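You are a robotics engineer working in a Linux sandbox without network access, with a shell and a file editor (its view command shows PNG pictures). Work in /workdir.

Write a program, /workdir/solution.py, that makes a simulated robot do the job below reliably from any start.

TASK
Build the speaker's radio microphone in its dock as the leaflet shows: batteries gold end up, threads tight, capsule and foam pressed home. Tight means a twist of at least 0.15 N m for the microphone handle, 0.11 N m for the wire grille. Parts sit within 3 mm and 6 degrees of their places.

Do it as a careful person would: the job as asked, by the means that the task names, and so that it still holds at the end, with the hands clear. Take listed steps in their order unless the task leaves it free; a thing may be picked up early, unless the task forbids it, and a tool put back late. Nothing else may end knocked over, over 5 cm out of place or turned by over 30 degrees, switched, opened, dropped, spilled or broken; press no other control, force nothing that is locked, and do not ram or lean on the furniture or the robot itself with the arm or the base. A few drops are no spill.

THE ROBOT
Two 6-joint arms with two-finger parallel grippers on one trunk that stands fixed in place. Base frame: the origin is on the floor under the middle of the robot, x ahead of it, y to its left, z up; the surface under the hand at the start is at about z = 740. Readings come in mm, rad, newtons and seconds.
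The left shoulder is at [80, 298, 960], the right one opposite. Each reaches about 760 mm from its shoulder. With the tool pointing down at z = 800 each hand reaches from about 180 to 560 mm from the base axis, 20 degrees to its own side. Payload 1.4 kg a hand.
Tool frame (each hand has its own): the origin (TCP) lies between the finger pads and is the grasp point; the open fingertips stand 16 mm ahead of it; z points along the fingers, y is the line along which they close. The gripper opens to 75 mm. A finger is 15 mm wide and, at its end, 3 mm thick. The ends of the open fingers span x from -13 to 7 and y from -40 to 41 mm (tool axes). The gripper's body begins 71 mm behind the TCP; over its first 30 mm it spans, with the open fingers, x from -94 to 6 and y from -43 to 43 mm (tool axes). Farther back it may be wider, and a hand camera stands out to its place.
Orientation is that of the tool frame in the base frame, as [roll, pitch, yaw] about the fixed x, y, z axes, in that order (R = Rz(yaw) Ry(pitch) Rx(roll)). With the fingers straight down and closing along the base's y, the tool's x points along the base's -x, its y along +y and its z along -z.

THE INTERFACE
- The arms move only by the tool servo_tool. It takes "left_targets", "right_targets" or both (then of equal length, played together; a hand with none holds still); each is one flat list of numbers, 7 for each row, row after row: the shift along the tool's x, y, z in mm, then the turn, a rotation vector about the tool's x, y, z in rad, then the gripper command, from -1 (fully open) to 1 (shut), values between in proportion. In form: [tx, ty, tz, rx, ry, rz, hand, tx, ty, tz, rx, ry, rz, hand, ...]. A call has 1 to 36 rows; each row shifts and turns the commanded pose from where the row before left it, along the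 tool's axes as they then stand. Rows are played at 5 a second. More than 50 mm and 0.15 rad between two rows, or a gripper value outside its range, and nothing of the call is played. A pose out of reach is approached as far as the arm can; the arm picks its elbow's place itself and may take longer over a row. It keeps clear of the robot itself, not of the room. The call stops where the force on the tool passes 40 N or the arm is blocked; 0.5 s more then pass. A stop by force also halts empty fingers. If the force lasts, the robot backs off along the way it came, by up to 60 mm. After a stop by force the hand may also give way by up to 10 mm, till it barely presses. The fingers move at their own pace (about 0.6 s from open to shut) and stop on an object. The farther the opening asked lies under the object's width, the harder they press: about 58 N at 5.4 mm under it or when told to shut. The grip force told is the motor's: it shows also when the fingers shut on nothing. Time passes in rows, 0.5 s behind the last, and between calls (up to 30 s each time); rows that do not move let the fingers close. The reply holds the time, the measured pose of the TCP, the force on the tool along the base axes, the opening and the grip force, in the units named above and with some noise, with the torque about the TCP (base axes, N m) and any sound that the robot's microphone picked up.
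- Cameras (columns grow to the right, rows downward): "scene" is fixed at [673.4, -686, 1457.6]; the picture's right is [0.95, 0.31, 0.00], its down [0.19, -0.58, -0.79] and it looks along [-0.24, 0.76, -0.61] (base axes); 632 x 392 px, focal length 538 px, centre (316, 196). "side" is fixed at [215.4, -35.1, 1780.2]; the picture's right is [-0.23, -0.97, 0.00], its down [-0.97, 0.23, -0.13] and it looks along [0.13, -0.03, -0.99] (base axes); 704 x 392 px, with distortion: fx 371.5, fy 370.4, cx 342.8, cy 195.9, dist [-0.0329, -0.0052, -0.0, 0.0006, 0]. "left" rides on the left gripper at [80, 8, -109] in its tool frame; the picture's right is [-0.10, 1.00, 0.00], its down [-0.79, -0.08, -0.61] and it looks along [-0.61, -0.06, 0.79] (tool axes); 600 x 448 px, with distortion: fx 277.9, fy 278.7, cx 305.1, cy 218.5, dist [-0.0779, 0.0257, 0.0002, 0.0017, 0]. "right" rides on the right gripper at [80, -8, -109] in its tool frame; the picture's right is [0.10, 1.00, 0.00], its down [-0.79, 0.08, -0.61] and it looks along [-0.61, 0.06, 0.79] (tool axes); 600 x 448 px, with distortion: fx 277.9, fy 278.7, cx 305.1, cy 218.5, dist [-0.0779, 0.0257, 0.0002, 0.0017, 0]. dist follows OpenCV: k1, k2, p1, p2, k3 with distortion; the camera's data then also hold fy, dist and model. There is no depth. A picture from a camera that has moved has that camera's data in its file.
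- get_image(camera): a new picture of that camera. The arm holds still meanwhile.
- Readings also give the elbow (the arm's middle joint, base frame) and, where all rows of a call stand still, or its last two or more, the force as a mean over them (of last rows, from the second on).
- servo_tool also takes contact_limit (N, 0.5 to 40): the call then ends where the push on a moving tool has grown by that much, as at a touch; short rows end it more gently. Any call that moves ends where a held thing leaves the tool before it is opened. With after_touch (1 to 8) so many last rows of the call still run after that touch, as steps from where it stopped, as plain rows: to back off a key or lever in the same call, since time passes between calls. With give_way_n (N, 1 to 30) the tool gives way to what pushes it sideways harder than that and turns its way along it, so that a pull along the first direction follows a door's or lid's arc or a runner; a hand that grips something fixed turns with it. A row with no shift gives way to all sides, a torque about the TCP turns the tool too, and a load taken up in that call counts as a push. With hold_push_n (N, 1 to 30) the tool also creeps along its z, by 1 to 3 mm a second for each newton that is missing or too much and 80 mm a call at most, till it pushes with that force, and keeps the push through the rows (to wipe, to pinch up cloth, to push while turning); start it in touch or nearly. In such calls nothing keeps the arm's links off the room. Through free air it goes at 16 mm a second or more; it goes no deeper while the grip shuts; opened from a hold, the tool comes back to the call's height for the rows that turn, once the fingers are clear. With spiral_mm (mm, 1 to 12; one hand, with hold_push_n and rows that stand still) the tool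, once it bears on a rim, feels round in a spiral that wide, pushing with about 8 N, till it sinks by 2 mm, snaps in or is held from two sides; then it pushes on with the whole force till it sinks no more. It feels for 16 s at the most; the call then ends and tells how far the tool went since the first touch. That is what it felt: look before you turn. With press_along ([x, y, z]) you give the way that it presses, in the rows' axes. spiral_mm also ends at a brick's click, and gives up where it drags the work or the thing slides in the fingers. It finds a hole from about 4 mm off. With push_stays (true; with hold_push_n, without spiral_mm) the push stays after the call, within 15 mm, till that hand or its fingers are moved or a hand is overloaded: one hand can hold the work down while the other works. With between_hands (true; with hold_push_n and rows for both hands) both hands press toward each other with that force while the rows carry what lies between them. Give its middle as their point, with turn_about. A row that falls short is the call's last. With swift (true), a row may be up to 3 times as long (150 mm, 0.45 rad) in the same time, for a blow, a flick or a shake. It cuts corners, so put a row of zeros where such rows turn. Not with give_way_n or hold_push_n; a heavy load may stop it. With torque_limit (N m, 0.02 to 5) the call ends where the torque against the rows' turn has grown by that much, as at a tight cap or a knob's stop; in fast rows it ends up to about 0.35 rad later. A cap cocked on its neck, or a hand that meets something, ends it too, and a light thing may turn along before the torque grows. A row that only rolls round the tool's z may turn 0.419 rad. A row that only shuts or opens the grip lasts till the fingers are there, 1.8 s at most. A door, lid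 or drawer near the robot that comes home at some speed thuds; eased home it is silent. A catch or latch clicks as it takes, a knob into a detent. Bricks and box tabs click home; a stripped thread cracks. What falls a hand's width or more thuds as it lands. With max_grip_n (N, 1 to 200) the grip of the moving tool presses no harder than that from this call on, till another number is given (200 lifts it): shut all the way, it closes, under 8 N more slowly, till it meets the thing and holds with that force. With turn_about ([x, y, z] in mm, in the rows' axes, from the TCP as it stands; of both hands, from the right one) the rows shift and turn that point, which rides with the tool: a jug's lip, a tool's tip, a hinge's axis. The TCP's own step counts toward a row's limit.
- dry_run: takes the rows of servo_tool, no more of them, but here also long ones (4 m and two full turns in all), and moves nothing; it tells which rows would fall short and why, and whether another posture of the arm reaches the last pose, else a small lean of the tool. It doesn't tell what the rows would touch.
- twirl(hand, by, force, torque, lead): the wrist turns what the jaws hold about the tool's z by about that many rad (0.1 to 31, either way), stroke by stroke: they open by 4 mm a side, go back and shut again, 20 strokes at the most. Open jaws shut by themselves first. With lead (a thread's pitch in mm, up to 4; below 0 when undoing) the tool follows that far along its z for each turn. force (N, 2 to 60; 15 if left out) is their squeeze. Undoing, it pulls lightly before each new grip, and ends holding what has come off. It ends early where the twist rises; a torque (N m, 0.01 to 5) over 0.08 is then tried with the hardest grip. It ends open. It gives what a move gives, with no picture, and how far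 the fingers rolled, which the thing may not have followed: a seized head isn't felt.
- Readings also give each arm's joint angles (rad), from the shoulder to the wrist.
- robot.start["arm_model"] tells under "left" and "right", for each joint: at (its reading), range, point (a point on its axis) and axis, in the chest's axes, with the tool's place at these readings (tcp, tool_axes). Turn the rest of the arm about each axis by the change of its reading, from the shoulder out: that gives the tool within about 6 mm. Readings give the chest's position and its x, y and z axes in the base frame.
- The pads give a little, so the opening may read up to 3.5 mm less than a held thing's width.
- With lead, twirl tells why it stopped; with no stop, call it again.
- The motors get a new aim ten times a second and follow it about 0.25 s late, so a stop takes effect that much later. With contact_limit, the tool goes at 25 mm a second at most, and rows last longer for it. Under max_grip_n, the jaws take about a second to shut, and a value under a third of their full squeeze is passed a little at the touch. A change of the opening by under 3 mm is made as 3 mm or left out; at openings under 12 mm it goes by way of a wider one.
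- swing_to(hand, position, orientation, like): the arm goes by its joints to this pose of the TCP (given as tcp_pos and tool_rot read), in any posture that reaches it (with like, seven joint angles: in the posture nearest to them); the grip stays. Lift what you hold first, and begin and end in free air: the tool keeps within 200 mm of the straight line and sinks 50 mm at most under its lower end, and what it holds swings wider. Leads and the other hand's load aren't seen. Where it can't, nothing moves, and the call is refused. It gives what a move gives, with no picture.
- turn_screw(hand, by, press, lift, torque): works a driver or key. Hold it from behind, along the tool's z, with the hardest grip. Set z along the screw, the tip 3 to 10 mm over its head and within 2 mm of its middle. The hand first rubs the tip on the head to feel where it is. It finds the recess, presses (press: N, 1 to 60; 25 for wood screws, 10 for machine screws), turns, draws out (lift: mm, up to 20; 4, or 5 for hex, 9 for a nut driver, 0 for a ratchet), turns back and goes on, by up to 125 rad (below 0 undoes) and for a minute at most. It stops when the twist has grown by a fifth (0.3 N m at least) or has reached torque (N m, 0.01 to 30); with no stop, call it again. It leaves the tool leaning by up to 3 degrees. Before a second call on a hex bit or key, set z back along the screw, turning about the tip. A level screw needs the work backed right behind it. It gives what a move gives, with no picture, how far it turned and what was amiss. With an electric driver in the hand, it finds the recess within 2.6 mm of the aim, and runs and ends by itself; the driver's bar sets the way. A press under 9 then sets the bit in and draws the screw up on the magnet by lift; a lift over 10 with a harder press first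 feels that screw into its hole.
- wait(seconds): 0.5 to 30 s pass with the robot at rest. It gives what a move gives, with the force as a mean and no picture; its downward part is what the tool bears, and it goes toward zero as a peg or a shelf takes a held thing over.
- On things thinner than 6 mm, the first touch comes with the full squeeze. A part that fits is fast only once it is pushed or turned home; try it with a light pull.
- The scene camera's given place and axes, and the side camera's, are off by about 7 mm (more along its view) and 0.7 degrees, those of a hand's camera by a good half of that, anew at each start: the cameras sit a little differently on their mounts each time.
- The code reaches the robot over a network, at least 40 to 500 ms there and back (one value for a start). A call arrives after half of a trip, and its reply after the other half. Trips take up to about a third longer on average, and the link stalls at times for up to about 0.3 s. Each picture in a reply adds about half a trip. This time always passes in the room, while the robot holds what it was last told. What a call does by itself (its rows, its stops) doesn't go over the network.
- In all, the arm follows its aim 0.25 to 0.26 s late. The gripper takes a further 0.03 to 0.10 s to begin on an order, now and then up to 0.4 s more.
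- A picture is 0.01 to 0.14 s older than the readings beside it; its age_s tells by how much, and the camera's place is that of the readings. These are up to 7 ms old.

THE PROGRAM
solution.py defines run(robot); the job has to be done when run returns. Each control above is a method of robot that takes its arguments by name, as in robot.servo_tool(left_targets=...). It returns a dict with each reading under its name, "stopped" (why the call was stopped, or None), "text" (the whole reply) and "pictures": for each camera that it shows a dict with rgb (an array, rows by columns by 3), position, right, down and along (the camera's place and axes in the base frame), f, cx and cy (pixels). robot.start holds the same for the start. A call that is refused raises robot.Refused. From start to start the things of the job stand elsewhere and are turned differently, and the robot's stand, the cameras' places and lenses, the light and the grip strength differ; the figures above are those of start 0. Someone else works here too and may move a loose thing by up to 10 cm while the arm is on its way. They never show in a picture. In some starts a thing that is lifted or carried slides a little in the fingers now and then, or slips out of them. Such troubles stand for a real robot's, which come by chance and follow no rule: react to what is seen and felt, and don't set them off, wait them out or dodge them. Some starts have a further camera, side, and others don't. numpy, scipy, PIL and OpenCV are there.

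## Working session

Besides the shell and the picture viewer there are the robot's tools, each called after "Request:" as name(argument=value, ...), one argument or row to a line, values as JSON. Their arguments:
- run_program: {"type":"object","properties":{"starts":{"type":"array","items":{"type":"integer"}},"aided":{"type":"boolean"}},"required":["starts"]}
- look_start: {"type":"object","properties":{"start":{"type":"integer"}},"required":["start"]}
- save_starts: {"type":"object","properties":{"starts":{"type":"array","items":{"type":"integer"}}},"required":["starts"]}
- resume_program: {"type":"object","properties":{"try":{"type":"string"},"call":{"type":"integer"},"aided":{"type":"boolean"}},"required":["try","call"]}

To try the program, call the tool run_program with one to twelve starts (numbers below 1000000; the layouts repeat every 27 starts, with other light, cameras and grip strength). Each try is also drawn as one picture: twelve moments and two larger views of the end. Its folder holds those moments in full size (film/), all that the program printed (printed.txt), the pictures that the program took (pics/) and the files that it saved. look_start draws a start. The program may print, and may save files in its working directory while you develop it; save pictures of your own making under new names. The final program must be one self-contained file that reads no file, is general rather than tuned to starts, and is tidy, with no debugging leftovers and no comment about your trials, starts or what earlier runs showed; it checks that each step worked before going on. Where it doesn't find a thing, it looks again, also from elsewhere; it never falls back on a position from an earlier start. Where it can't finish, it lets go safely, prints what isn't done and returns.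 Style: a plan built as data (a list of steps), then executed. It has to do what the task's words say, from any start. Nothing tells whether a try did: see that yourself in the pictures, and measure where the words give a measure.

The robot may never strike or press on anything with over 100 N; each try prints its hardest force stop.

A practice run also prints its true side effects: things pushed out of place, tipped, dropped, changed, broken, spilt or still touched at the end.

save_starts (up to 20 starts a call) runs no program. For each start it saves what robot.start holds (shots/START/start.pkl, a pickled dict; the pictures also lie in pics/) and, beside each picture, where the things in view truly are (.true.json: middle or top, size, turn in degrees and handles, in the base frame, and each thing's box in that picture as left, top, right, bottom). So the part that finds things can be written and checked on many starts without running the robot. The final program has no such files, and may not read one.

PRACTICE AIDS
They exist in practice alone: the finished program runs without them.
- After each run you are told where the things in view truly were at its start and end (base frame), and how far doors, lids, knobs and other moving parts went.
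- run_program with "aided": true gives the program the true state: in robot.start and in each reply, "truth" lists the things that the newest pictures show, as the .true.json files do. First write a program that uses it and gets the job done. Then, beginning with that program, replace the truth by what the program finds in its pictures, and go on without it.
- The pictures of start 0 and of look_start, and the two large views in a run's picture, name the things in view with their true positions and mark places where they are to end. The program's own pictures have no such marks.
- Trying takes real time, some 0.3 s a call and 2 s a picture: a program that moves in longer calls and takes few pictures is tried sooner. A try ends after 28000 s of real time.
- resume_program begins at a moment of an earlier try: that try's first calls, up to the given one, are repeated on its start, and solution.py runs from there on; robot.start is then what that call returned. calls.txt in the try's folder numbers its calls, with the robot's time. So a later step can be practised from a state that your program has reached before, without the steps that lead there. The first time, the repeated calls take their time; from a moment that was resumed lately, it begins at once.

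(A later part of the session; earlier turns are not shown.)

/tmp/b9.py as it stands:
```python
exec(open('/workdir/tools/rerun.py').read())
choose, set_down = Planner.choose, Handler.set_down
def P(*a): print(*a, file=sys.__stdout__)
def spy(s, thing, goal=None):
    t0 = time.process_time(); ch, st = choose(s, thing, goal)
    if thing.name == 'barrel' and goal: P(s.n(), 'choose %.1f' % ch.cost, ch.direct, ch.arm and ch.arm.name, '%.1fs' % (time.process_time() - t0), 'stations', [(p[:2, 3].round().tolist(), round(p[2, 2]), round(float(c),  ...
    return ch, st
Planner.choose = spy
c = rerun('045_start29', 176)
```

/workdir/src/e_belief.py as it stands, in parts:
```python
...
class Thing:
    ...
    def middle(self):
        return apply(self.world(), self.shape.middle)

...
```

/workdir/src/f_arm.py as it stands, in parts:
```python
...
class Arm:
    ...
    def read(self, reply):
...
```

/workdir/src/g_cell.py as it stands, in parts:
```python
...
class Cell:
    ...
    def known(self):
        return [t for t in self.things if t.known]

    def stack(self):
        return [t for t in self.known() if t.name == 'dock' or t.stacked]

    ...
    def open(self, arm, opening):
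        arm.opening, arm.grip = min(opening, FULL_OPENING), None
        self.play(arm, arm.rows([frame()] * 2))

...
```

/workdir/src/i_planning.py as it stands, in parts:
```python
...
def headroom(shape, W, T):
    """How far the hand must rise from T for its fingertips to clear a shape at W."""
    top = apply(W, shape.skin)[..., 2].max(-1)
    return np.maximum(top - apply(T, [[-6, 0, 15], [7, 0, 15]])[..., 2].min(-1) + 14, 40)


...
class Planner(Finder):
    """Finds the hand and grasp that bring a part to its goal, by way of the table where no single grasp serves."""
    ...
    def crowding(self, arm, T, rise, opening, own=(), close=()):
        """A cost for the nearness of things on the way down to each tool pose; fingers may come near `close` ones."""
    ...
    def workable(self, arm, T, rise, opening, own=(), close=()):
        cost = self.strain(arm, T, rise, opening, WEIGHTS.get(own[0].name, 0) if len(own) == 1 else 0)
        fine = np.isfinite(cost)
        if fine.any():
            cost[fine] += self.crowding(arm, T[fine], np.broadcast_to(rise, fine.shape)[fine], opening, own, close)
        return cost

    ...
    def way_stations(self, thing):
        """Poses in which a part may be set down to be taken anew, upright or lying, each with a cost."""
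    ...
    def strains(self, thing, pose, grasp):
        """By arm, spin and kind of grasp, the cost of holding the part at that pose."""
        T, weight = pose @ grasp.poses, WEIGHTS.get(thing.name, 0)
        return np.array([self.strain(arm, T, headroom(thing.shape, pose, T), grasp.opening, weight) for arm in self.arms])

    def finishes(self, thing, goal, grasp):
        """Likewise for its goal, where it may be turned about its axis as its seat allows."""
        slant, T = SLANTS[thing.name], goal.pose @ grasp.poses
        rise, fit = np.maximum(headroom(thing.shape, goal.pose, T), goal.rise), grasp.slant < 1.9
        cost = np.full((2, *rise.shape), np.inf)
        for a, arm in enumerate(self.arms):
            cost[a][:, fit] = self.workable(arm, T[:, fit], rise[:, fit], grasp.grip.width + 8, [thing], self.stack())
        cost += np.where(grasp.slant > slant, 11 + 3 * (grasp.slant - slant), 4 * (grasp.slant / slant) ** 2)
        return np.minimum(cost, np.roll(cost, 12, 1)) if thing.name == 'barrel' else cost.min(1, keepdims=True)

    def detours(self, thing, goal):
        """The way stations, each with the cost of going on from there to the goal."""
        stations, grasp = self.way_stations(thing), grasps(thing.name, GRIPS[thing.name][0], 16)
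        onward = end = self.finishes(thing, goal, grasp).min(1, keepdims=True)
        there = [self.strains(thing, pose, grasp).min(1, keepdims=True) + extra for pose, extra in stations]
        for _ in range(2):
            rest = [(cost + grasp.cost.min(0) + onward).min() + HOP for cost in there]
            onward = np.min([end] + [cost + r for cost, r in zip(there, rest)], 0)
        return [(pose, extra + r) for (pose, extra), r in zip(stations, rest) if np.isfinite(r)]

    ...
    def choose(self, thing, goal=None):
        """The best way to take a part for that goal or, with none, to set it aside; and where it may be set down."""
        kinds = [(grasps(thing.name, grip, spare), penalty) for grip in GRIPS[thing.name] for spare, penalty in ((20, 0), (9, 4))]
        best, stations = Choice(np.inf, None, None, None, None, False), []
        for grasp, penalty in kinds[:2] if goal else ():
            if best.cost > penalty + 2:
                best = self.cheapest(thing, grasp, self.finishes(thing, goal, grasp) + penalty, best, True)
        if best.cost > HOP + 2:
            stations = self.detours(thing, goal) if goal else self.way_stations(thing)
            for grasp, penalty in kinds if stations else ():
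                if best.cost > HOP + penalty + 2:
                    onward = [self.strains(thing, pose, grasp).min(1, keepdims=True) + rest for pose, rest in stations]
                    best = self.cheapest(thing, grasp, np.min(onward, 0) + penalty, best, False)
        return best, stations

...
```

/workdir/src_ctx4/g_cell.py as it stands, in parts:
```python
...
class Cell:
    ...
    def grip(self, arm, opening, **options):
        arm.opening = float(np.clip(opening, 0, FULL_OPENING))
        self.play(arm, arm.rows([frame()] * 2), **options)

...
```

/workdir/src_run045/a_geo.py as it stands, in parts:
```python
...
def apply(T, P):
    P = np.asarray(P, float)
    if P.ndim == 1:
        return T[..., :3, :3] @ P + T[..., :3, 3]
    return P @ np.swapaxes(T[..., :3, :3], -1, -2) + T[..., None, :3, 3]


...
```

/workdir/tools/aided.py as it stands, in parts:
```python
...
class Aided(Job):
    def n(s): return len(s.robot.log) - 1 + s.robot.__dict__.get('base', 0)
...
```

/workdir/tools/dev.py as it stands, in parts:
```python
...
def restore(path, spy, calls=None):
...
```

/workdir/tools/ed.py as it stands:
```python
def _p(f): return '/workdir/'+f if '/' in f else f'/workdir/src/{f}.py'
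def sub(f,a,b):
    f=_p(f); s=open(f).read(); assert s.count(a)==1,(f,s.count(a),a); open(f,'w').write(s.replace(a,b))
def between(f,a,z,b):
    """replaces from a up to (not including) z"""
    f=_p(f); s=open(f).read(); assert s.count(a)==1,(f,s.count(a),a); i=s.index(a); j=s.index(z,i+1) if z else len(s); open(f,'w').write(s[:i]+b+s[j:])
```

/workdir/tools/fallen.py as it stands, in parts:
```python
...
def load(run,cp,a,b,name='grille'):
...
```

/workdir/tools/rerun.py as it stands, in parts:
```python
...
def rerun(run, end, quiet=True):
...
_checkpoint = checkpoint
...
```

```bash
cd /workdir && cat tools/rerun.py | head -80; SRC=src_run045 timeout 550 python3 /tmp/b9.py 2>&1 | tail -20 | cut -c1-420
```

```text
# replays a logged aided run through the current code from a checkpoint, up to a call; gives the views
exec(open('/workdir/tools/aided.py').read())
class Stop(BaseException): pass
class Again:
    class Refused(Exception): pass
    def __init__(s, log, i, end, base=0): s.full, s.i, s.end, s.T, s.start = log, i, end, {}, log[i][2]; s.log = log[:i + 1]; s.base = base
    note = Spy.note
    def __getattr__(s, name):
        if name.startswith('_'): raise AttributeError
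        def f(**k):
            if s.i >= s.end: raise Stop
            s.i += 1
            if s.full[s.i][0] != name: print('DIVERGED at', s.i, name, s.full[s.i][0]); raise Stop
            s.log.append(s.full[s.i]); s.note(s.full[s.i][2]); return s.full[s.i][2]
        return f
def rerun(run, end, quiet=True):
    log = pickle.load(open(f'/workdir/runs/{run}/log.pkl', 'rb'))
    cps = sorted(int(f.split('cp_')[1][:-4]) for f in glob.glob(f'/workdir/runs/{run}/cp_*.pkl'))
    base = cps[0] if len(log) <= cps[-1] else 0
    cp = max(c for c in cps if c < end); R = Again(log, cp - base, end - base, base)
    c = restore(f'/workdir/runs/{run}/cp_{cp}.pkl', R); R.base = base; c.views = []
    c.reply = next(r for _, _, r in log[cp - base::-1] if 'left_force' in r)
    look = c.look
    def spy(arm):
        v = look(arm); v.call = c.n(); v.image = draw(v); c.views.append(v); return v
    c.look = spy
    globals()['checkpoint'] = lambda *a: 0
    out = sys.stdout
    if quiet: sys.stdout = open('/tmp/rerun.txt', 'w')
    try: c.work(PLAN)
    except Stop: pass
    finally: sys.stdout = out
    return c
def zoom(v, thing=None, half=110):
    im = v.image
    if thing is None: return im
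    u = np.clip((v.picture.pixel(apply(v.placed(thing), thing.shape.middle)) * 2).astype(int), half, np.array(im.shape[1::-1]) - half)
    return cv2.resize(im[u[1] - half:u[1] + half, u[0] - half:u[0] + half], (440, 440), interpolation=cv2.INTER_CUBIC)
PAL = np.array([(0, 0, 0), (120, 100, 70), (200, 200, 220), (255, 255, 0), (0, 200, 0), (150, 50, 0)], np.uint8)
def zoomc(v, thing, half=110):
    im, v.image = v.image, cv2.resize(PAL[v.picture.classes], None, fx=2, fy=2, interpolation=cv2.INTER_NEAREST); z = zoom(v, thing, half); v.image = im; return z
_checkpoint = checkpoint
def resume(robot, run, call):
    """the cell as it was after that call, now on the live robot"""
    c = rerun(run, call); sys.stdout = Tee(); spy = Spy(robot); spy.base = call; spy.T.update(c.robot.T); c.robot = spy
    del c.look, c.views; globals()['checkpoint'] = _checkpoint
    return c, spy
def guarded(f):
    def run(robot):
        try: f(robot)
        except Exception: print('Traceback ' + traceback.format_exc()[-1200:])
    return run
def go_on(run, call, fix=None):
    """run(robot) that continues the job from a checkpoint"""
    def f(robot):
        sys.stdout = Tee(); spy = Spy(robot); c = restore(f'/workdir/runs/{run}/cp_{call}.pkl', spy)
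        if fix: fix(c)
        try: c.work(PLAN)
        finally: spy.save(); print('calls', len(spy.log))
    return guarded(f)
88 choose 21.2 False left 1.4s stations [([563.0, 253.0], 1, 8.0), ([563.0, 385.0], 1, 8.2)] [([491.0, -203.0], 135, 18.2), ([539.0, 49.0], 90, 18.2), ([539.0, 49.0], 135, 18.2), ([539.0, 49.0], 180, 18.2), ([539.0, 49.0], -135, 18.6)]
88 choose 20.3 False left 1.4s stations [([563.0, 217.0], 1, 8.2), ([563.0, 145.0], 1, 8.2)] [([491.0, -203.0], 135, 18.3), ([539.0, 49.0], 90, 18.3), ([539.0, 49.0], 135, 18.3), ([539.0, 49.0], 180, 18.3), ([563.0, 145.0], 90, 18.3)]
88 choose 21.2 False left 1.3s stations [([563.0, 253.0], 1, 8.0), ([563.0, 385.0], 1, 8.2)] [([491.0, -203.0], 135, 18.2), ([539.0, 49.0], 90, 18.2), ([539.0, 49.0], 135, 18.2), ([539.0, 49.0], 180, 18.2), ([539.0, 49.0], -135, 18.6)]
88 choose 21.2 False left 1.4s stations [([563.0, 253.0], 1, 8.0), ([563.0, 385.0], 1, 8.2)] [([491.0, -203.0], 135, 18.2), ([539.0, 49.0], 90, 18.2), ([539.0, 49.0], 135, 18.2), ([539.0, 49.0], 180, 18.2), ([539.0, 49.0], -135, 18.6)]
114 choose 24.0 False right 1.6s stations [([563.0, 253.0], 1, 8.0), ([563.0, 385.0], 1, 8.1)] [([491.0, -203.0], 135, 18.2), ([563.0, 253.0], 135, 18.2), ([563.0, 253.0], 180, 18.2), ([563.0, 253.0], -135, 18.2), ([563.0, 253.0], 90, 19.3)]
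114 choose 19.6 False right 1.4s stations [([563.0, 385.0], 1, 8.1), ([563.0, 229.0], 1, 8.1)] [([491.0, -203.0], 135, 18.2), ([563.0, 157.0], 90, 18.2), ([563.0, 157.0], 135, 18.2), ([563.0, 157.0], 180, 18.2), ([563.0, 157.0], -135, 18.2)]
114 choose 24.0 False right 1.5s stations [([563.0, 253.0], 1, 8.0), ([563.0, 385.0], 1, 8.1)] [([491.0, -203.0], 135, 18.2), ([563.0, 253.0], 135, 18.2), ([563.0, 253.0], 180, 18.2), ([563.0, 253.0], -135, 18.2), ([563.0, 253.0], 90, 19.3)]
114 choose 24.0 False right 1.5s stations [([563.0, 253.0], 1, 8.0), ([563.0, 385.0], 1, 8.1)] [([491.0, -203.0], 135, 18.2), ([575.0, 1.0], 135, 18.3), ([575.0, 1.0], 180, 18.3), ([491.0, -203.0], 90, 22.9), ([575.0, 1.0], 90, 23.0)]
135 choose 23.7 False right 1.4s stations [([563.0, 253.0], 1, 8.0), ([563.0, 385.0], 1, 8.1)] [([563.0, 253.0], 135, 18.2), ([563.0, 253.0], 180, 18.2), ([563.0, 253.0], -135, 18.2), ([563.0, 253.0], 90, 19.3), ([563.0, 253.0], -90, 23.0)]
135 choose 18.7 False right 1.4s stations [([563.0, 253.0], 1, 8.0), ([563.0, 385.0], 1, 8.1)] [([419.0, -179.0], 90, 18.2), ([419.0, -179.0], 135, 18.2), ([563.0, 253.0], 135, 18.2), ([563.0, 253.0], 180, 18.2), ([563.0, 253.0], -135, 18.2)]
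135 choose 20.1 False right 1.4s stations [([563.0, 253.0], 1, 8.0), ([563.0, 385.0], 1, 8.1)] [([563.0, 253.0], 135, 18.2), ([563.0, 253.0], 180, 18.2), ([563.0, 253.0], -135, 18.2), ([563.0, 253.0], 90, 19.3), ([539.0, -179.0], 135, 19.6)]
135 choose 23.7 False right 1.3s stations [([563.0, 253.0], 1, 8.0), ([563.0, 385.0], 1, 8.1)] [([563.0, 253.0], 135, 18.2), ([563.0, 253.0], 180, 18.2), ([563.0, 253.0], -135, 18.2), ([563.0, 253.0], 90, 19.3), ([563.0, 253.0], -90, 23.0)]
152 choose 24.5 False right 1.5s stations [([563.0, 253.0], 1, 8.0), ([563.0, 385.0], 1, 8.1)] [([563.0, 253.0], 135, 18.2), ([563.0, 253.0], 180, 18.2), ([563.0, 253.0], -135, 18.2), ([563.0, 385.0], 135, 18.2), ([563.0, 385.0], 180, 18.2)]
152 choose 20.5 False right 1.4s stations [([563.0, 253.0], 1, 8.0), ([563.0, 385.0], 1, 8.1)] [([563.0, 253.0], 135, 18.2), ([563.0, 253.0], 180, 18.2), ([563.0, 253.0], -135, 18.2), ([563.0, 253.0], 90, 19.3), ([539.0, -143.0], 135, 20.0)]
152 choose 24.5 False right 1.4s stations [([563.0, 253.0], 1, 8.0), ([563.0, 385.0], 1, 8.1)] [([563.0, 253.0], 135, 18.2), ([563.0, 253.0], 180, 18.2), ([563.0, 253.0], -135, 18.2), ([575.0, 1.0], 135, 18.3), ([575.0, 1.0], 180, 18.3)]
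152 choose 18.7 False right 1.4s stations [([563.0, 253.0], 1, 8.0), ([563.0, 385.0], 1, 8.1)] [([419.0, -179.0], 90, 18.2), ([419.0, -179.0], 135, 18.2), ([563.0, 253.0], 135, 18.2), ([563.0, 253.0], 180, 18.2), ([563.0, 253.0], -135, 18.2)]
172 choose 10.8 False left 1.3s stations [([563.0, 253.0], 1, 8.0), ([563.0, 385.0], 1, 8.1)] [([563.0, 253.0], 135, 18.2), ([563.0, 253.0], 180, 18.2), ([563.0, 253.0], -135, 18.2), ([563.0, 385.0], 135, 18.2), ([563.0, 385.0], 180, 18.2)]
```

```bash
cd /workdir && cat src/e_belief.py
```

```text
# ---------------------------------------------------------------- what is where

class Belief:
    """One Kalman filter over the arms' reading errors, the cameras' mounts and the poses of all things."""

    def __init__(self):
        self.cov, self.members = np.zeros((0, 0)), []

    def enrol(self, member, count):
        self.cov = np.pad(self.cov, (0, count))
        self.members.append(member)
        return slice(len(self.cov) - count, len(self.cov))

    def snapshot(self):
        return self.cov.copy(), [dict(vars(member)) for member in self.members]

    def restore(self, snapshot):
        self.cov = snapshot[0].copy()
        for member, fields in zip(self.members, snapshot[1]):
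            vars(member).update(fields)

    def relation(self, thing, other):
        """How a change of the state steps the thing, in its own axes, against the other."""
        J = thing.jacobian() - (other.jacobian() if other else 0)
        return adjoint(inv(thing.world())) @ J

    def doubt(self, thing, other):
        H = self.relation(thing, other)
        return H @ self.cov @ H.T

    def fuse(self, H, information, pull):
        PH = self.cov @ H.T
        gain = PH @ np.linalg.inv(np.eye(len(H)) + information @ H @ PH)
        self.cov = self.cov - gain @ information @ PH.T
        self.cov = (self.cov + self.cov.T) / 2
        for member in self.members:
            member.correct(gain @ pull)


class Thing:
    """A rigid thing with a pose on its parent: a hand, another thing, or None for the room."""

    def __init__(self, belief, name, shape=None, pose=None, parent=None):
        self.belief, self.name, self.shape, self.pose, self.parent = belief, name, shape, pose, parent
        self.slot = belief.enrol(self, 6)
        self.seat, self.turned, self.snapped, self.done, self.sighted = None, 0., False, False, False
        self.stops, self.failed_grasps = [], []

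    @property
    def stacked(self):
        return isinstance(self.parent, Thing)

    @property
    def held(self):
        return self.parent is not None and not self.stacked

    @property
    def known(self):
        return self.pose is not None and (not self.stacked or self.parent.known)

    def world(self):
        return self.parent.world() @ self.pose if self.parent else self.pose

    def middle(self):
        return apply(self.world(), self.shape.middle)

    def jacobian(self):
        J = self.parent.jacobian() if self.parent else np.zeros((6, len(self.belief.cov)))
        J[:, self.slot] += adjoint(self.world())
        return J

    def correct(self, change):
        if self.pose is not None:
            self.pose = self.pose @ step(change[self.slot])

    def put(self, parent, pose, sigma, axes=None):
        self.parent, self.pose, self.sighted = parent, pose, False
        self.belief.cov[self.slot] = self.belief.cov[:, self.slot] = 0
        self.loosen(self.spread(sigma, axes))

    def spread(self, sigma, axes=None):
        """The covariance of shifts and turns about `axes`, a frame on the parent; by default the thing's own."""
        A = np.eye(6) if axes is None else adjoint(inv(self.pose) @ axes)
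        return A * np.square(sigma) @ A.T

    def loosen(self, spread):
        self.belief.cov[self.slot, self.slot] += spread

    def play(self):
        """How the thing may have shifted unnoticed: pushed over the table, or slid in the fingers."""
        if self.parent is None:
            return self.spread([3, 3, 0, 0, 0, .06], frame(self.middle()))
        if self.stacked:
            return self.spread([.3, .3, .5, .005, .005, .1])
        up = self.parent.world()[2]
        return (self.spread(np.r_[1.5, 0, 1.5, np.multiply([.01, .08, .02], not self.shape.ball)], frame())
                + self.spread([0, 0, 2.5, 0, 0, 0], turn(Y, np.arctan2(up[0], up[2]))))

    def lay(self, pose, spread, twist):
        """Takes the thing to rest on the table near that pose."""
        lean = .003 + .2 * abs(pose[2, 2]) * norm(pose[:2, 2])
        self.put(None, pose, [spread, spread, .2, lean, lean, twist], frame(apply(pose, self.shape.middle)))
        self.loosen(self.spread([0, 0, 0, 0, 0, .3 * (abs(pose[2, 2]) < .5)]))


Outline = namedtuple('Outline', 'points pixels normals flow contour share')
Fit = namedtuple('Fit', 'step information pull score share count')


class View:
    """A picture from a hand's camera, laid over the belief."""

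    def __init__(self, picture, camera, bodies):
        self.picture, self.camera, self.bodies, self.belief = picture, camera, bodies, camera.belief
        self.reading, self.seen = camera.parent.reading, {}

    def placed(self, thing):
        return inv(self.camera.world()) @ thing.world()

    def blockers(self, shape, M, own=None):
        """The other bodies that may stand in the line of sight to a shape."""
        to_camera, middle, found = inv(self.camera.world()), apply(M, shape.middle), []
        for body in self.bodies:
            if body is not own and body.known:
                B = to_camera @ body.world()
                c = apply(B, body.shape.middle)
                t = np.clip(c @ middle / (middle @ middle), 0, 1)
                if norm(c - t * middle) < body.shape.size + t * shape.size + 10:
                    found.append((body.shape, inv(B)))
        return found

    def setting(self, thing):
        M = self.placed(thing)
        return thing.shape, M, self.blockers(thing.shape, M, thing)

    def hidden(self, P, blockers):
        out = np.zeros(len(P), bool)
        for shape, M in blockers:
            out |= shape.hides(M[:3, 3], apply(M, P), 1.)
        return out

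    def outline(self, shape, M, blockers, spacing=2.5):
        pic, middle = self.picture, apply(M, shape.middle)
        if middle[2] < 50 or not pic.inside(pic.pixel(middle), -shape.size * pic.focal[0] / middle[2]):
            return None
        P, D, contour = shape.outline(inv(M)[:3, 3], spacing * middle[2] / pic.focal[0])
        if shape in FINGERS.values():
            keep = contour & (P[:, 2] > -38) & ((np.abs(D[:, 2]) > .1) | (P[:, 2] > 0))
            P, D, contour = P[keep], D[keep], contour[keep]
        uv = pic.pixel(apply(M, P))
        keep = pic.inside(uv) & ~self.hidden(apply(M, P), blockers)
        if keep.sum() < 8:
            return None
        P, D, uv = P[keep], D[keep], uv[keep]
        normals = unit(pic.pixel(apply(M, P + .1 * D)) - uv)[:, ::-1] * [-1, 1]
        flow = (pic.flow(M, P) * normals[:, :, None]).sum(1)
        flow[:, 5] *= shape.folds > 0
        return Outline(P, uv, normals, flow, contour[keep], keep.mean())

    def search(self, pixels, normals, doubt):
        """The likeliest shift of an outline whose place in the picture has that covariance."""
        reach = int(min(3.5 * np.sqrt(np.linalg.eigvalsh(doubt)[1]) + 2, 60))
        shifts = np.stack(np.meshgrid(*[np.arange(-reach, reach + 1)] * 2), -1)
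        distance = (shifts @ np.linalg.inv(doubt + np.eye(2)) * shifts).sum(-1)
        score = self.picture.match(pixels, normals, reach) * (1 - np.minimum(distance, 100) / 100)
        return shifts.reshape(-1, 2)[score.argmax()].astype(float), score.max()

    def align(self, things):
        """Turns a camera that is still poorly known till all outlines fit at once."""
        things = [t for t in things if t.known and self.outline(*self.setting(t), 8)]
        if len(things) < 2:
            return
        anchor = min(things, key=lambda t: np.trace(self.belief.doubt(t, self.camera)[3:5, 3:5]))
        M = self.placed(anchor)
        G = self.picture.flow(M, anchor.shape.middle[None])[0]
        doubt = G @ self.belief.doubt(anchor, self.camera) @ G.T
        if np.trace(doubt) < 2 * 4 ** 2:
            return
        best, best_score, settings = None, 0, [self.setting(t) for t in things]
        for roll in np.radians(np.arange(-8, 8.1, 2)):
            C = turn(Z, roll)
            for wide in (doubt, 9 * np.eye(2)):
                lines = [o for o in (self.outline(shape, C @ M, blockers, 7) for shape, M, blockers in settings) if o]
                if not lines:
                    break
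                pixels = np.vstack([o.pixels for o in lines])
                shift, score = self.search(pixels, np.vstack([o.normals for o in lines]), wide)
                a, b = unit(self.picture.ray(pixels.mean(0) + np.array([0 * shift, shift])))
                C = frame(R=rot(np.cross(a, b))) @ C
            if lines and score > best_score:
                best, best_score = C, score
        if best_score > .2:
            goals = [self.picture.pixel(apply(best @ self.placed(t), t.shape.middle)) for t in things]
            for thing, goal in zip(things, goals):
                self.pin(thing, goal, 6)

    def pin(self, thing, pixel, sigma):
        """Fuses where in the picture the middle of a thing is."""
        M, middle = self.placed(thing), thing.shape.middle
        H = self.picture.flow(M, middle[None])[0] @ self.belief.relation(thing, self.camera)
        self.belief.fuse(H, np.eye(2) / sigma ** 2, (pixel - self.picture.pixel(apply(M, middle))) / sigma ** 2)

    def colouring(self, shape, M, blockers, pixels):
        """The share of a shape's picture, within those outline pixels, that has the right colour."""
        uv = np.stack(np.meshgrid(*np.linspace(pixels.min(0), pixels.max(0), 18).T), -1).reshape(-1, 2)
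        rays, depth, eye = self.picture.ray(uv), apply(M, shape.middle)[2], inv(M)[:3, 3]
        P = apply(inv(M), rays * (depth + 3 * shape.size))
        wanted = shape.colour(eye, P, (self.camera.world() @ M)[2, :3])
        shown = shape.hides(eye, P, -.8) & ~self.hidden(rays * (depth - shape.size / 2), blockers) & (wanted != OTHER)
        return (LIKENESS[wanted, self.picture.class_at(uv)][shown].sum() + 2) / (shown.sum() + 3)

    def fit(self, thing, play=0.):
        """Fits the thing's edges to the picture, from where the belief has it."""
        doubt = self.belief.doubt(thing, self.camera) + play
        return self.fit_shape(*self.setting(thing), doubt, by_colour=not thing.held)

    def fit_shape(self, shape, M, blockers, S, by_colour=True):
        """Fits a shape that stands at M before the camera, give or take the covariance S."""
        line = self.outline(shape, M, blockers)
        if line is None:
            return None
        G = self.picture.flow(M, line.points.mean(0)[None])[0]
        doubt, d = G @ S @ G.T, np.zeros(6)
        if np.trace(doubt) > 2:
            d = S @ G.T @ np.linalg.solve(doubt + .1 * np.eye(2), self.search(line.pixels, line.normals, doubt)[0])
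        unsure = np.sqrt((line.flow @ S * line.flow).sum(1).max())
        for reach in (5, 4, 3, 3, 2, 2)[0 if unsure > 2 else 3:]:
            line = self.outline(shape, M @ step(d), blockers)
            if line is None:
                return None
            offset, strength = self.picture.find_edges(line.pixels, line.normals, reach)
            goal = offset + line.flow @ d
            for _ in range(3):
                miss = goal - line.flow @ d
                weight = 4 * strength ** 2 / (strength ** 2 + 25) / (1 + (miss / (.2 * reach)) ** 2)
                information, pull = line.flow.T * weight @ line.flow, line.flow.T @ (weight * goal)
                d = S @ np.linalg.solve(np.eye(6) + information @ S, pull)
        hits = (np.abs(goal - line.flow @ d) < .8) * strength ** 2 / (strength ** 2 + 16)
        colour = self.colouring(shape, M @ step(d), blockers, line.pixels) if by_colour else 1
        score = np.average(hits, weights=1. + 2 * line.contour) * min(colour / .65, 1)
        return Fit(d, information, pull, score, line.share, len(hits))

    def adopt(self, thing, fit):
        """Fuses a fit, allowing for the errors that all edges of a thing share."""
        M = self.placed(thing)
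        middle = apply(M, thing.shape.middle)
        mm = .12 * norm(middle) / self.picture.focal[0]
        angle = mm / min(thing.shape.size, 1.5 * thing.shape.radius)
        sight = M[:3, :3].T @ unit(middle)
        shared = np.diag([mm] * 3 + [angle] * 3) ** 2
        shared[:3, :3] += np.outer(sight, sight) * ((1.5 * angle + thing.shape.vague) * norm(middle)) ** 2
        A = adjoint(frame(thing.shape.middle))
        soften = np.linalg.inv(np.eye(6) + fit.information @ A @ shared @ A.T)
        self.belief.fuse(self.belief.relation(thing, self.camera), soften @ fit.information, soften @ fit.pull)

    def track(self, thing):
        """Fuses the thing's place in this picture if it is recognised, even if it has shifted a little.

        A load looks the same in every picture, so it is news only the first time and when it has slid.
        """
        fit, news = self.fit(thing), not (thing.held and thing.sighted)
        if fit and fit.score < .75:
            shifted = self.fit(thing, thing.play())
            if shifted and shifted.score > max(fit.score + .12, .5):
                thing.loosen(thing.play())
                fit, news = shifted, True
        if news and fit and fit.score > .45 and fit.count > 20:
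            self.adopt(thing, fit)
            thing.sighted = True
        self.seen[thing] = fit

    def shows(self, thing, share=.5):
        """Tells whether enough of the thing lay in sight to judge it by."""
        fit = self.seen.get(thing)
        return bool(fit) and fit.count > 20 and fit.share > share
```

```bash
cd /workdir && cp -r src src_ctx9 && python3 - <<'E'
exec(open('tools/ed.py').read())
sub('i_planning', '''    def finishes(self, thing, goal, grasp):
        """Likewise for its goal, where it may be turned about its axis as its seat allows."""''', '''    def lodging(self, thing, pose, grasp):
        """Likewise for a way station, where it may be turned about its axis at will; the easiest turns are tried."""
        costs = []
        for arm, cost in zip(self.arms, self.strains(thing, pose, grasp)):
            easiest = np.argsort(cost, 0)[:6:2], np.arange(cost.shape[1])
            cost, fine = cost[easiest], np.isfinite(cost[easiest])
            if fine.any():
                T = pose @ grasp.poses[easiest][fine]
                cost[fine] += self.crowding(arm, T, headroom(thing.shape, pose, T), grasp.opening, [thing])
            costs.append(cost.min(0, keepdims=True))
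        return np.array(costs)

    def finishes(self, thing, goal, grasp):
        """Likewise for its goal, where it may be turned about its axis as its seat allows."""''')
sub('i_planning', "there = [self.strains(thing, pose, grasp).min(1, keepdims=True) + extra for pose, extra in stations]", "there = [self.lodging(thing, pose, grasp) + extra for pose, extra in stations]")
sub('i_planning', "onward = [self.strains(thing, pose, grasp).min(1, keepdims=True) + rest for pose, rest in stations]", "onward = [self.lodging(thing, pose, grasp) + rest for pose, rest in stations]")
E
cat > /tmp/b10.py <<'E'
exec(open('/workdir/tools/rerun.py').read())
def P(*a): print(*a, file=sys.__stdout__)
import glob
print(sorted(glob.glob('/workdir/runs/045_start29/cp_*')))
for call in (88, 114, 135, 152):
    c = rerun('045_start29', call + 1)
E
cat tools/aided.py; ls runs/045_start29
```

```text
exec(open('/workdir/tools/dev.py').read())
import traceback
class Aided(Job):
    def n(s): return len(s.robot.log) - 1 + s.robot.__dict__.get('base', 0)
    def look(s, arm):
        s.view = v = Job.look(s, arm); return v
    def confirm(s, arm, *things):
        s.view = None
        try: return Job.confirm(s, arm, *things)
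        finally:
            v = s.view; ts = [t for t in (arm.load, *things) if t]
            print('  [%d] %s w%.1f' % (s.n(), arm.name[0], arm.width), ' '.join('%s:%s' % (t.name[:7], v and v.seen.get(t) and '%.2f/%d/%.1f' % (v.seen[t].score, v.seen[t].count, v.seen[t].share)) for t in ts), end=''); tell(s, s.robot, ts[0]) if ts and ts[0].name in s.robot.T else print()
    def do(s, step, thing):
        v, s.view = getattr(s, 'view', None), None
        checkpoint(s, s.robot, str(s.n())); print('STEP', step.part)
        Job.do(s, step, thing)
    def pick(s, thing, c):
        print('  pick', thing.name, c.arm.name, 'cost %.1f opening %.0f direct %s' % (c.cost, c.opening, c.direct)); return Job.pick(s, thing, c)
    def insert(s, arm, mate, seat, held):
        n = s.n(); print('  insert', arm.load and arm.load.name, 'tip', apply(inv(held()), [0, 0, 15.2]), 'slant %.0f' % np.degrees(np.arccos(-held()[2, 2])))
        try: Job.insert(s, arm, mate, seat, held)
        finally: print('  inserted after %s%d calls at' % ('' if arm.load else 'T', s.n() - n), (arm.world() @ held() - seat())[:3, 3])
    def screw(s, t, torque):
        try: Job.screw(s, t, torque)
        finally: print('  screwed', t.name, 'turned %.1f' % t.turned)
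    def stroke(s, arm, t, path, torque):
        r = Job.stroke(s, arm, t, path, torque); print('   stroke', len(path), 'turned %.1f' % t.turned, r, 'max twist %.2f' % max(x[2].get(arm.name + '_ft_torque', [0] * 3)[2] for x in s.robot.log[-3:])); return r
    def press(s, t, opening):
        n = len(s.robot.log)
        try: Job.press(s, t, opening)
        finally: print('  pressed', t.name, 'heard', s.heard, 'max force %.0f' % max(x[2].get(s.active.name + '_force', [0] * 3)[2] for x in s.robot.log[n - 1:]))
    def survey(s, *a, **k):
        v = Job.survey(s, *a, **k); print('  [%d] survey: %d views, missing %s' % (s.n(), len(v), [t.name for t in s.missing()])); return v
    def attempt(s, action, *a):
        def spied(*a):
            try: action(*a)
            except Setback: raise
            except Exception: print('Traceback ' + traceback.format_exc()[-900:]); raise
        return Job.attempt(s, spied, *a)
    def review(s, place):
        print('  [%d] review at' % s.n(), place); Job.review(s, place)
mic.Aided = Aided; Aided.__module__ = 'mic'
class Tee:
    def __init__(s): s.f = open('out.txt', 'w', buffering=1); s.o = sys.stdout
    def write(s, t):
        s.f.write(t)
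        if t.startswith(('Setback', 'While', 'Not done', 'The mic', 'Traceback')): s.o.write(t + '\n')
    def flush(s): pass
def run(robot):
    sys.stdout = Tee()
    spy = Spy(robot); c = Aided(spy); t0 = time.process_time()
    try: c.execute(PLAN)
    except Exception: print('Traceback ' + traceback.format_exc()[-900:])
    finally: spy.save(); print('calls', len(spy.log), 'cpu %.0f' % (time.process_time() - t0))
calls.txt
cp_185.pkl
cp_205.pkl
cp_217.pkl
cp_26.pkl
cp_297.pkl
cp_320.pkl
cp_345.pkl
cp_406.pkl
cp_477.pkl
cp_49.pkl
cp_504.pkl
cp_537.pkl
cp_551.pkl
cp_582.pkl
cp_639.pkl
cp_88.pkl
film
film.png
log.pkl
out.txt
pics
printed.txt
solution.py
```

```bash
cd /workdir && cat tools/dev.py | head -70
```

```text
# development harness: loads src/*.py into one namespace, adds logging and truth helpers
import glob, pickle, time, sys, os
import types
if 'mic' not in sys.modules:
    sys.modules['mic'] = types.ModuleType('mic')
    for _f in sorted(glob.glob('/workdir/%s/*.py' % os.environ.get('SRC', 'src'))): exec(compile(open(_f).read(), _f, 'exec'), sys.modules['mic'].__dict__)
from mic import *
import mic
np.set_printoptions(precision=1, suppress=True, linewidth=170)
LONG = {'microphone dock': 'dock', 'battery barrel': 'barrel', 'slim battery': 'battery', 'six-sided ring': 'six-sided ring', 'channel ring': 'channel ring', 'microphone handle': 'handle', 'microphone capsule': 'capsule', 'wire grille': 'grille', 'foam windscreen': 'foam', 'cell holder': 'cell holder', 'capsule holder': 'capsule holder'}
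def tpose(t):
    n = LONG[t['name']]; S = SHAPES[n]; yaw = np.radians(t['yaw'])
    if t['tilt'] < 45: return frame([*t['centre'][:2], t['foot_top_z'][0]]) @ turn(Z, yaw)
    c = np.array(t['centre'], float); c[2] = 740 + S.radius
    return frame(c) @ turn(Z, yaw + np.pi) @ turn(Y, np.pi / 2) @ frame(-S.middle)
class Spy:
    """wraps the robot; logs every call and reply"""
    def __init__(s, robot):
        s.robot, s.start, s.Refused, s.log, s.T = robot, robot.start, robot.Refused, [('start', {}, robot.start)], {}
        s.note(robot.start)
    def note(s, r):
        t = r.get('truth') or []
        for n in set(x['name'] for x in t):
            if n in LONG: s.T[LONG[n]] = [x for x in t if x['name'] == n]
    def __getattr__(s, name):
        def f(**k):
            r = getattr(s.robot, name)(**k); s.log.append((name, k, r)); s.note(r)
            if r.get('stopped'): print('   [%d] stopped: %s' % (len(s.log) - 1, r['stopped']))
            return r
        return f
    def save(s): pickle.dump(s.log, open('log.pkl', 'wb'))
    def extra(s):
        return ' | '.join(l for l in s.log[-1][2]['text'].split('\n') if not l.startswith(('stops so', 'left_', 'right_', 'chest', 'time', 'left joints', 'right joints')))
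class Replay:
    """plays a log back as a robot"""
    class Refused(Exception): pass
    def __init__(s, path): s.log = pickle.load(open(path, 'rb')); s.start = s.log[0][2]; s.i = 0
    def __getattr__(s, name):
        def f(**k):
            s.i += 1; assert s.log[s.i][0] == name, (s.i, name, s.log[s.i][0]); return s.log[s.i][2]
        return f
def seed(cell, truth, spread=8):
    for t in truth or []:
        if t['name'] in LONG:
            same = [x for x in cell.things if x.name == LONG[t['name']]]; T = tpose(t)
            if any(x.pose is not None and (len(same) == 1 or norm(x.world()[:3, 3] - T[:3, 3]) < 35) for x in same): continue
            for x in same:
                if x.pose is None: x.lay(T, spread, .05); break
def draw(view, s=2, g=.7):
    pic = view.picture; im = cv2.resize((255 * (pic.rgb / 255.) ** g).astype(np.uint8), None, fx=s, fy=s, interpolation=cv2.INTER_CUBIC)
    for t in view.bodies:
        if not t.known or t.name == 'palm': continue
        o = view.outline(*view.setting(t), 3.5)
        if o:
            for u in o.pixels: cv2.circle(im, tuple(np.round((u + .5) * s - .5).astype(int)), 1, (255, 0, 255), -1)
    return im
def save(im, path): cv2.imwrite(path, im[..., ::-1])
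def sheet(ims, cols, path):
    h = max(i.shape[0] for i in ims); w = max(i.shape[1] for i in ims); S = np.zeros(((len(ims) + cols - 1) // cols * h, cols * w, 3), np.uint8)
    for n, i in enumerate(ims): S[n // cols * h:n // cols * h + i.shape[0], n % cols * w:n % cols * w + i.shape[1]] = i
    save(S, path)
def replay_views(path, seeding=True):
    """feeds a log's readings and pictures through the estimator (no grasps)"""
    R = Replay(path); c = Cell(R); seed(c, R.start.get('truth'))
    for i, (name, k, r) in enumerate(R.log[1:], 1):
        if name == 'get_image':
            if k['camera'] not in ('left', 'right'): continue
            R.i = i - 1; v = c.look(c.arms[k['camera'] == 'right']); yield c, v, r; seed(c, r.get('truth'))
        elif 'left_tcp_pos' in r:
            for a in c.arms: a.read(r)
```

```bash
cd /workdir && sed -n 70,120p tools/dev.py; cat > /tmp/b10.py <<'E'
exec(open('/workdir/tools/rerun.py').read())
import os
os.chdir('/tmp')
choose = Planner.choose
seen = set()
def spy(s, thing, goal=None):
    if thing.name == 'barrel' and goal and s.n() not in seen:
        seen.add(s.n()); v = s.__dict__.pop('view', None); l = s.__dict__.pop('look'); vs = s.__dict__.pop('views')
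        _checkpoint(s, s.robot, 'w%d' % s.n()); pickle.dump(goal._asdict(), open('/tmp/goal_w%d.pkl' % s.n(), 'wb')); s.look, s.views, s.view = l, vs, v
    return choose(s, thing, goal)
Planner.choose = spy
c = rerun('045_start29', 176)
E
SRC=src_run045 timeout 550 python3 /tmp/b10.py 2>&1 | tail; ls /tmp/cp_w*
```

```text
            for a in c.arms: a.read(r)

def checkpoint(c, spy, tag):
    r, c.robot, rep, c.reply = c.robot, None, c.reply, None; c.calls = len(spy.log) - 1 + spy.__dict__.get('base', 0)
    pickle.dump(c, open(f'cp_{tag}.pkl', 'wb')); c.robot, c.reply = r, rep
    print(f'== checkpoint {tag} at call {c.calls}')
def restore(path, spy, calls=None):
    c = pickle.load(open(path, 'rb')); c.robot = spy; spy.base = calls or c.calls; c.reply = spy.start
    for t in c.things: t.shape = SHAPES[t.name]; t.__dict__.setdefault('snapped', False); t.__dict__.setdefault('sighted', False); t.__dict__.setdefault('stops', []); t.__dict__.setdefault('failed_grasps', [])
    c.dock, c.parts = c.things[0], c.things[:10]
    for a in c.arms:
        a.__dict__.setdefault('adrift', False); a.__dict__.setdefault('woods', [])
        if isinstance(spy, Spy) and a.name + '_force' in spy.start and np.abs(np.array(spy.start[a.name + '_joint angles'])[JOINTS] - a.reading).max() > .05: print('Traceback RESUME DIVERGED', a.name)
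        for k, f in a.fingers.items(): f.shape = FINGERS[k]
    return c
def part(c, n, i=0): return [t for t in c.things if t.name == n][i]
def tell(c, spy, *things):
    for t in things:
        if t.name not in spy.T: continue
        W = t.world(); x = min(spy.T[t.name], key=lambda x: norm(x['centre'] - t.middle()))
        print(' est %s t%.1f y%.0f | %s t%s y%s z%s' % (t.middle(), np.degrees(np.arccos(min(1, W[2, 2]))), np.degrees(np.arctan2(W[1, 0], W[0, 0])), x['centre'], x['tilt'], x['yaw'], x['foot_top_z']))
def scores(v): return ' '.join('%s %.2f' % (t.name[:7], f.score) for t, f in v.seen.items() if f)

def tr(spy, *names): return ' '.join('%s %s z%s t%s y%.0f' % (n[:4], x['centre'][:2], x['foot_top_z'][0], x['tilt'], x['yaw']) for n in names for x in spy.T.get(n, []))
/tmp/cp_w114.pkl
/tmp/cp_w135.pkl
/tmp/cp_w152.pkl
/tmp/cp_w172.pkl
/tmp/cp_w88.pkl
```

```bash
cd /workdir && cat > /tmp/b11.py <<'E'
exec(open('/workdir/tools/dev.py').read())
exec(open('/workdir/tools/aided.py').read())
class R: start = {}
for n in (88, 114, 135, 152, 172):
    c = restore('/tmp/cp_w%d.pkl' % n, R()); goal = Goal(**pickle.load(open('/tmp/goal_w%d.pkl' % n, 'rb'))); thing = c.things[1]
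    if n == 88: print([(t.name, t.middle().round().tolist()) for t in c.known()], c.low, c.high)
    t0 = time.process_time(); ch, st = c.choose(thing, goal)
    print(n, thing.middle(), 'choose %.1f' % ch.cost, ch.direct, ch.arm and ch.arm.name, '%.1fs' % (time.process_time() - t0), 'stations', [(p[:2, 3].round().tolist(), round(p[2, 2]), round(float(c), 1)) for p, c in sorted(st, key=lambda x: x[1]) if p[2, 2] > .9][:4], [(apply(p, thing.shape.middle)[:2].round().tolist(), round(np.degrees(np.arctan2(p[1, 2], p[0, 2]))), round(float(c), 1)) for p, c in sorted(st, key=lambda x: x[1]) if p[2, 2] < .9][:6])
    print('   all', [apply(p, thing.shape.middle)[:2].round().tolist() for p, _ in c.way_stations(thing) if p[2, 2] > .9])
E
timeout 550 python3 /tmp/b11.py 2>&1 | tail -20
```

```text
[('dock', [377.0, 380.0, 755.0]), ('barrel', [587.0, 252.0, 758.0]), ('battery', [559.0, 150.0, 765.0]), ('battery', [366.0, 142.0, 765.0]), ('handle', [396.0, 54.0, 759.0]), ('six-sided ring', [515.0, -93.0, 744.0]), ('channel ring', [390.0, -160.0, 744.0]), ('capsule', [644.0, 84.0, 751.0]), ('grille', [368.0, -79.0, 766.0]), ('foam', [618.0, -71.0, 764.0]), ('cell holder', [439.0, 223.0, 753.0]), ('capsule holder', [441.0, -63.0, 748.0])] [ 367.1 -228. ] [644.9 444. ]
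88 [586.7 252.5 757.8] choose 26.4 False left 4.5s stations [([563.0, 253.0], 1, 8.0), ([563.0, 385.0], 1, 8.2), ([539.0, 49.0], 1, 9.0), ([467.0, 13.0], 1, 13.9)] [([539.0, 49.0], 90, 18.5), ([539.0, 49.0], 135, 19.2), ([539.0, 49.0], 180, 19.2), ([539.0, 49.0], -135, 19.4), ([491.0, -203.0], 90, 21.0), ([563.0, -203.0], 135, 21.7)]
   all [[491.0, -203.0], [539.0, 49.0], [563.0, -203.0], [563.0, 253.0], [467.0, 13.0], [563.0, 385.0], [551.0, -23.0]]
114 [543.7  45.7 758. ] choose 25.1 False left 4.4s stations [([563.0, 253.0], 1, 8.0), ([563.0, 385.0], 1, 8.1), ([491.0, 25.0], 1, 13.1), ([491.0, 97.0], 1, 13.8)] [([563.0, 253.0], 135, 18.6), ([563.0, 253.0], 180, 19.2), ([563.0, 253.0], -135, 19.2), ([563.0, 253.0], 90, 19.8), ([491.0, -203.0], 90, 23.3), ([563.0, 253.0], -90, 23.5)]
   all [[491.0, -203.0], [563.0, -203.0], [563.0, 253.0], [491.0, 25.0], [563.0, 385.0], [575.0, 13.0], [491.0, 97.0], [575.0, 85.0]]
135 [ 491.6 -202.2  758. ] choose 25.3 False right 4.8s stations [([563.0, 253.0], 1, 8.0), ([563.0, 385.0], 1, 8.1), ([491.0, 25.0], 1, 13.0), ([491.0, 97.0], 1, 13.8)] [([563.0, 253.0], 135, 18.6), ([563.0, 253.0], 180, 19.2), ([563.0, 253.0], -135, 19.2), ([563.0, 253.0], 90, 19.8), ([563.0, 253.0], -90, 23.5), ([551.0, -203.0], 180, 23.5)]
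   all [[551.0, -203.0], [563.0, 253.0], [491.0, 25.0], [563.0, 385.0], [467.0, -155.0], [575.0, 13.0], [491.0, 97.0], [575.0, 85.0]]
152 [ 552.3 -203.5  758. ] choose 25.7 False right 4.5s stations [([563.0, 253.0], 1, 8.0), ([563.0, 385.0], 1, 8.1), ([491.0, 25.0], 1, 13.0), ([491.0, 97.0], 1, 13.8)] [([563.0, 253.0], 135, 18.6), ([563.0, 385.0], -90, 18.7), ([563.0, 253.0], 180, 19.2), ([563.0, 253.0], -135, 19.2), ([563.0, 385.0], 180, 19.2), ([563.0, 385.0], -135, 19.2)]
   all [[563.0, 253.0], [491.0, 25.0], [563.0, 385.0], [467.0, -155.0], [575.0, 13.0], [491.0, 97.0], [575.0, -155.0], [575.0, 85.0]]
172 [491.5  24.9 758. ] choose 10.8 False left 3.3s stations [([563.0, 253.0], 1, 8.0), ([563.0, 385.0], 1, 8.1), ([503.0, 85.0], 1, 12.6), ([467.0, 13.0], 1, 13.7)] [([563.0, 253.0], 135, 18.6), ([563.0, 385.0], -90, 18.7), ([563.0, 253.0], 180, 19.2), ([563.0, 253.0], -135, 19.2), ([563.0, 385.0], 180, 19.2), ([563.0, 385.0], -135, 19.2)]
   all [[563.0, 253.0], [503.0, 85.0], [563.0, 385.0], [539.0, -11.0], [467.0, -155.0], [575.0, -155.0], [575.0, 85.0], [467.0, 13.0]]
```

```bash
cd /workdir && cat > /tmp/b11.py <<'E'
exec(open('/workdir/tools/dev.py').read())
exec(open('/workdir/tools/aided.py').read())
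class R: start = {}
for n in (88, 114):
    c = restore('/tmp/cp_w%d.pkl' % n, R()); goal = Goal(**pickle.load(open('/tmp/goal_w%d.pkl' % n, 'rb'))); thing = c.things[1]
    p = thing.pose; print('now', thing.middle(), round(np.degrees(np.arctan2(p[1, 2], p[0, 2]))))
    for k in range(4):
        ch, st = c.choose(thing, goal); print('  cost %.1f' % ch.cost, ch.direct, ch.arm.name, 'slant %.0f' % np.degrees(np.arccos(-ch.grasp[2, 2])), 'opening', ch.opening)
        if ch.direct: break
        arm = ch.arm; held = inv(ch.grasp)
        poses = np.concatenate([pose @ SPINS for pose, _ in st]); cost = np.repeat([x for _, x in st], len(SPINS))
        T = poses @ inv(held); cost = cost + c.workable(arm, T, np.maximum(headroom(thing.shape, poses, T), 40), ch.grip.width + 8, [thing], c.stack())
        i = cost.argmin(); p = thing.pose = poses[i]; thing.stops.append(thing.middle())
        print('  ->', thing.middle(), 'up', round(p[2, 2]), round(np.degrees(np.arctan2(p[1, 2], p[0, 2]))), 'total %.1f' % cost[i], 'rest %.1f' % st[i // 24][1])
E
timeout 550 python3 /tmp/b11.py 2>&1 | tail -20
```

```text
now [586.7 252.5 757.8] -76
  cost 26.4 False left slant 135 opening 56
  -> [539.3  49.  758. ] up 0 -90 total 26.2 rest 24.6
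  cost 14.6 False right slant 45 opening 56
  -> [503.3  85.  778.4] up 1 0 total 14.4 rest 12.8
  cost 1.0 True left slant 0 opening 56
now [543.7  45.7 758. ] 45
  cost 25.1 False left slant 120 opening 56
  -> [563.3 253.  758. ] up 0 -90 total 25.3 rest 23.5
  cost 17.1 False left slant 60 opening 56
  -> [563.3 385.  778.4] up 1 0 total 10.1 rest 8.1
  cost 1.0 True left slant 0 opening 56
```

```bash
cd /workdir && grep -v checkpoint runs/045_start29/out.txt | cut -c1-170 | sed -n 12,40p
```

```text
  [51] l w56.6 barrel:0.77/220/1.0 est [569.1 270.5 778.4] t0.1 y156 | [578.0, 260.0, 778.0] t0 y-24.0 z[740.0, 817.0]
  [54] l w56.6 barrel:0.81/277/1.0 est [569.1 270.5 778.4] t0.1 y156 | [578.0, 260.0, 778.0] t0 y-24.0 z[740.0, 817.0]
  [62] l w31.9 barrel:0.23/225/0.8 est [568.  268.8 827.4] t0.6 y156 | [577.0, 259.0, 793.0] t3 y-24.0 z[754.0, 833.0]
Setback: the barrel is not where it should be.
  [69] l w31.9 barrel:0.23/228/0.8 est [562.1 326.8 814.6] t0.7 y15 | [572.0, 315.0, 781.0] t3 y-166.0 z[741.0, 821.0]
Setback: the barrel is not where it should be.
  [81] l w51.8 barrel:0.00/156/0.8 est [563.3 325.  778.4] t0.0 y15 | [594.0, 241.0, 758.0] t90 y-166.0 z[740.0, 776.0]
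Setback: the barrel is not where it should be.
  [82] review at [array([563.3, 325. , 778.4])]
  [88] survey: 3 views, missing []
STEP barrel
  pick barrel left cost 21.2 opening 56 direct False
  [90] l w56.0 barrel:0.76/166/1.0 est [585.9 251.  757.9] t89.8 y14 | [594.0, 241.0, 758.0] t90 y-166.0 z[740.0, 776.0]
  [93] l w56.0 barrel:0.60/213/1.0 est [585.8 251.  757.9] t89.8 y14 | [594.0, 241.0, 758.0] t90 y-166.0 z[740.0, 776.0]
  [102] l w35.0 barrel:0.79/166/0.8 est [585.1 250.9 796.4] t89.7 y14 | [593.0, 241.0, 797.0] t90 y-166.0 z[777.0, 816.0]
  [107] l w35.0 barrel:0.70/167/0.8 est [539.2  47.6 800.3] t94.2 y135 | [547.0, 37.0, 801.0] t94 y-45.0 z[780.0, 822.0]
  [114] l w52.1 barrel:0.69/177/1.0 est [543.7  45.7 758. ] t89.9 y135 | [553.0, 34.0, 758.0] t90 y-46.0 z[739.0, 777.0]
  pick barrel right cost 24.0 opening 56 direct False
  [117] r w56.0 barrel:0.56/247/1.0 est [543.5  46.1 757.8] t90.0 y135 | [553.0, 34.0, 758.0] t90 y-46.0 z[739.0, 777.0]
  [122] r w56.0 barrel:0.54/254/1.0 est [543.5  46.1 757.8] t90.0 y135 | [553.0, 34.0, 758.0] t90 y-46.0 z[739.0, 777.0]
  [125] r w35.3 barrel:0.63/258/0.9 est [542.   46.1 798. ] t90.6 y135 | [551.0, 35.0, 798.0] t90 y-46.0 z[779.0, 817.0]
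  [128] r w35.3 barrel:0.53/236/0.9 est [ 491.9 -202.1  800.8] t90.3 y-1 | [500.0, -212.0, 801.0] t90 y179.0 z[782.0, 819.0]
  [135] r w52.1 barrel:0.62/248/1.0 est [ 491.6 -202.2  758. ] t90.0 y-0 | [499.0, -213.0, 758.0] t90 y180.0 z[740.0, 776.0]
  pick barrel right cost 23.7 opening 56 direct False
  [137] r w56.3 barrel:0.74/245/1.0 est [ 491.1 -202.2  757.9] t90.0 y0 | [499.0, -213.0, 758.0] t90 y180.0 z[740.0, 776.0]
  [140] r w56.3 barrel:0.66/300/1.0 est [ 491.  -202.2  757.8] t90.0 y0 | [499.0, -213.0, 758.0] t90 y180.0 z[740.0, 776.0]
  [143] r w35.0 barrel:0.78/269/0.9 est [ 489.3 -202.5  797.2] t90.5 y-0 | [498.0, -213.0, 797.0] t90 y180.0 z[779.0, 816.0]
  [145] r w35.0 barrel:0.75/264/0.9 est [ 551.8 -201.5  799.1] t90.3 y0 | [560.0, -213.0, 800.0] t90 y180.0 z[781.0, 818.0]
  [152] r w52.1 barrel:0.68/245/1.0 est [ 552.3 -203.5  758. ] t89.9 y-0 | [561.0, -214.0, 758.0] t90 y180.0 z[740.0, 776.0]
```

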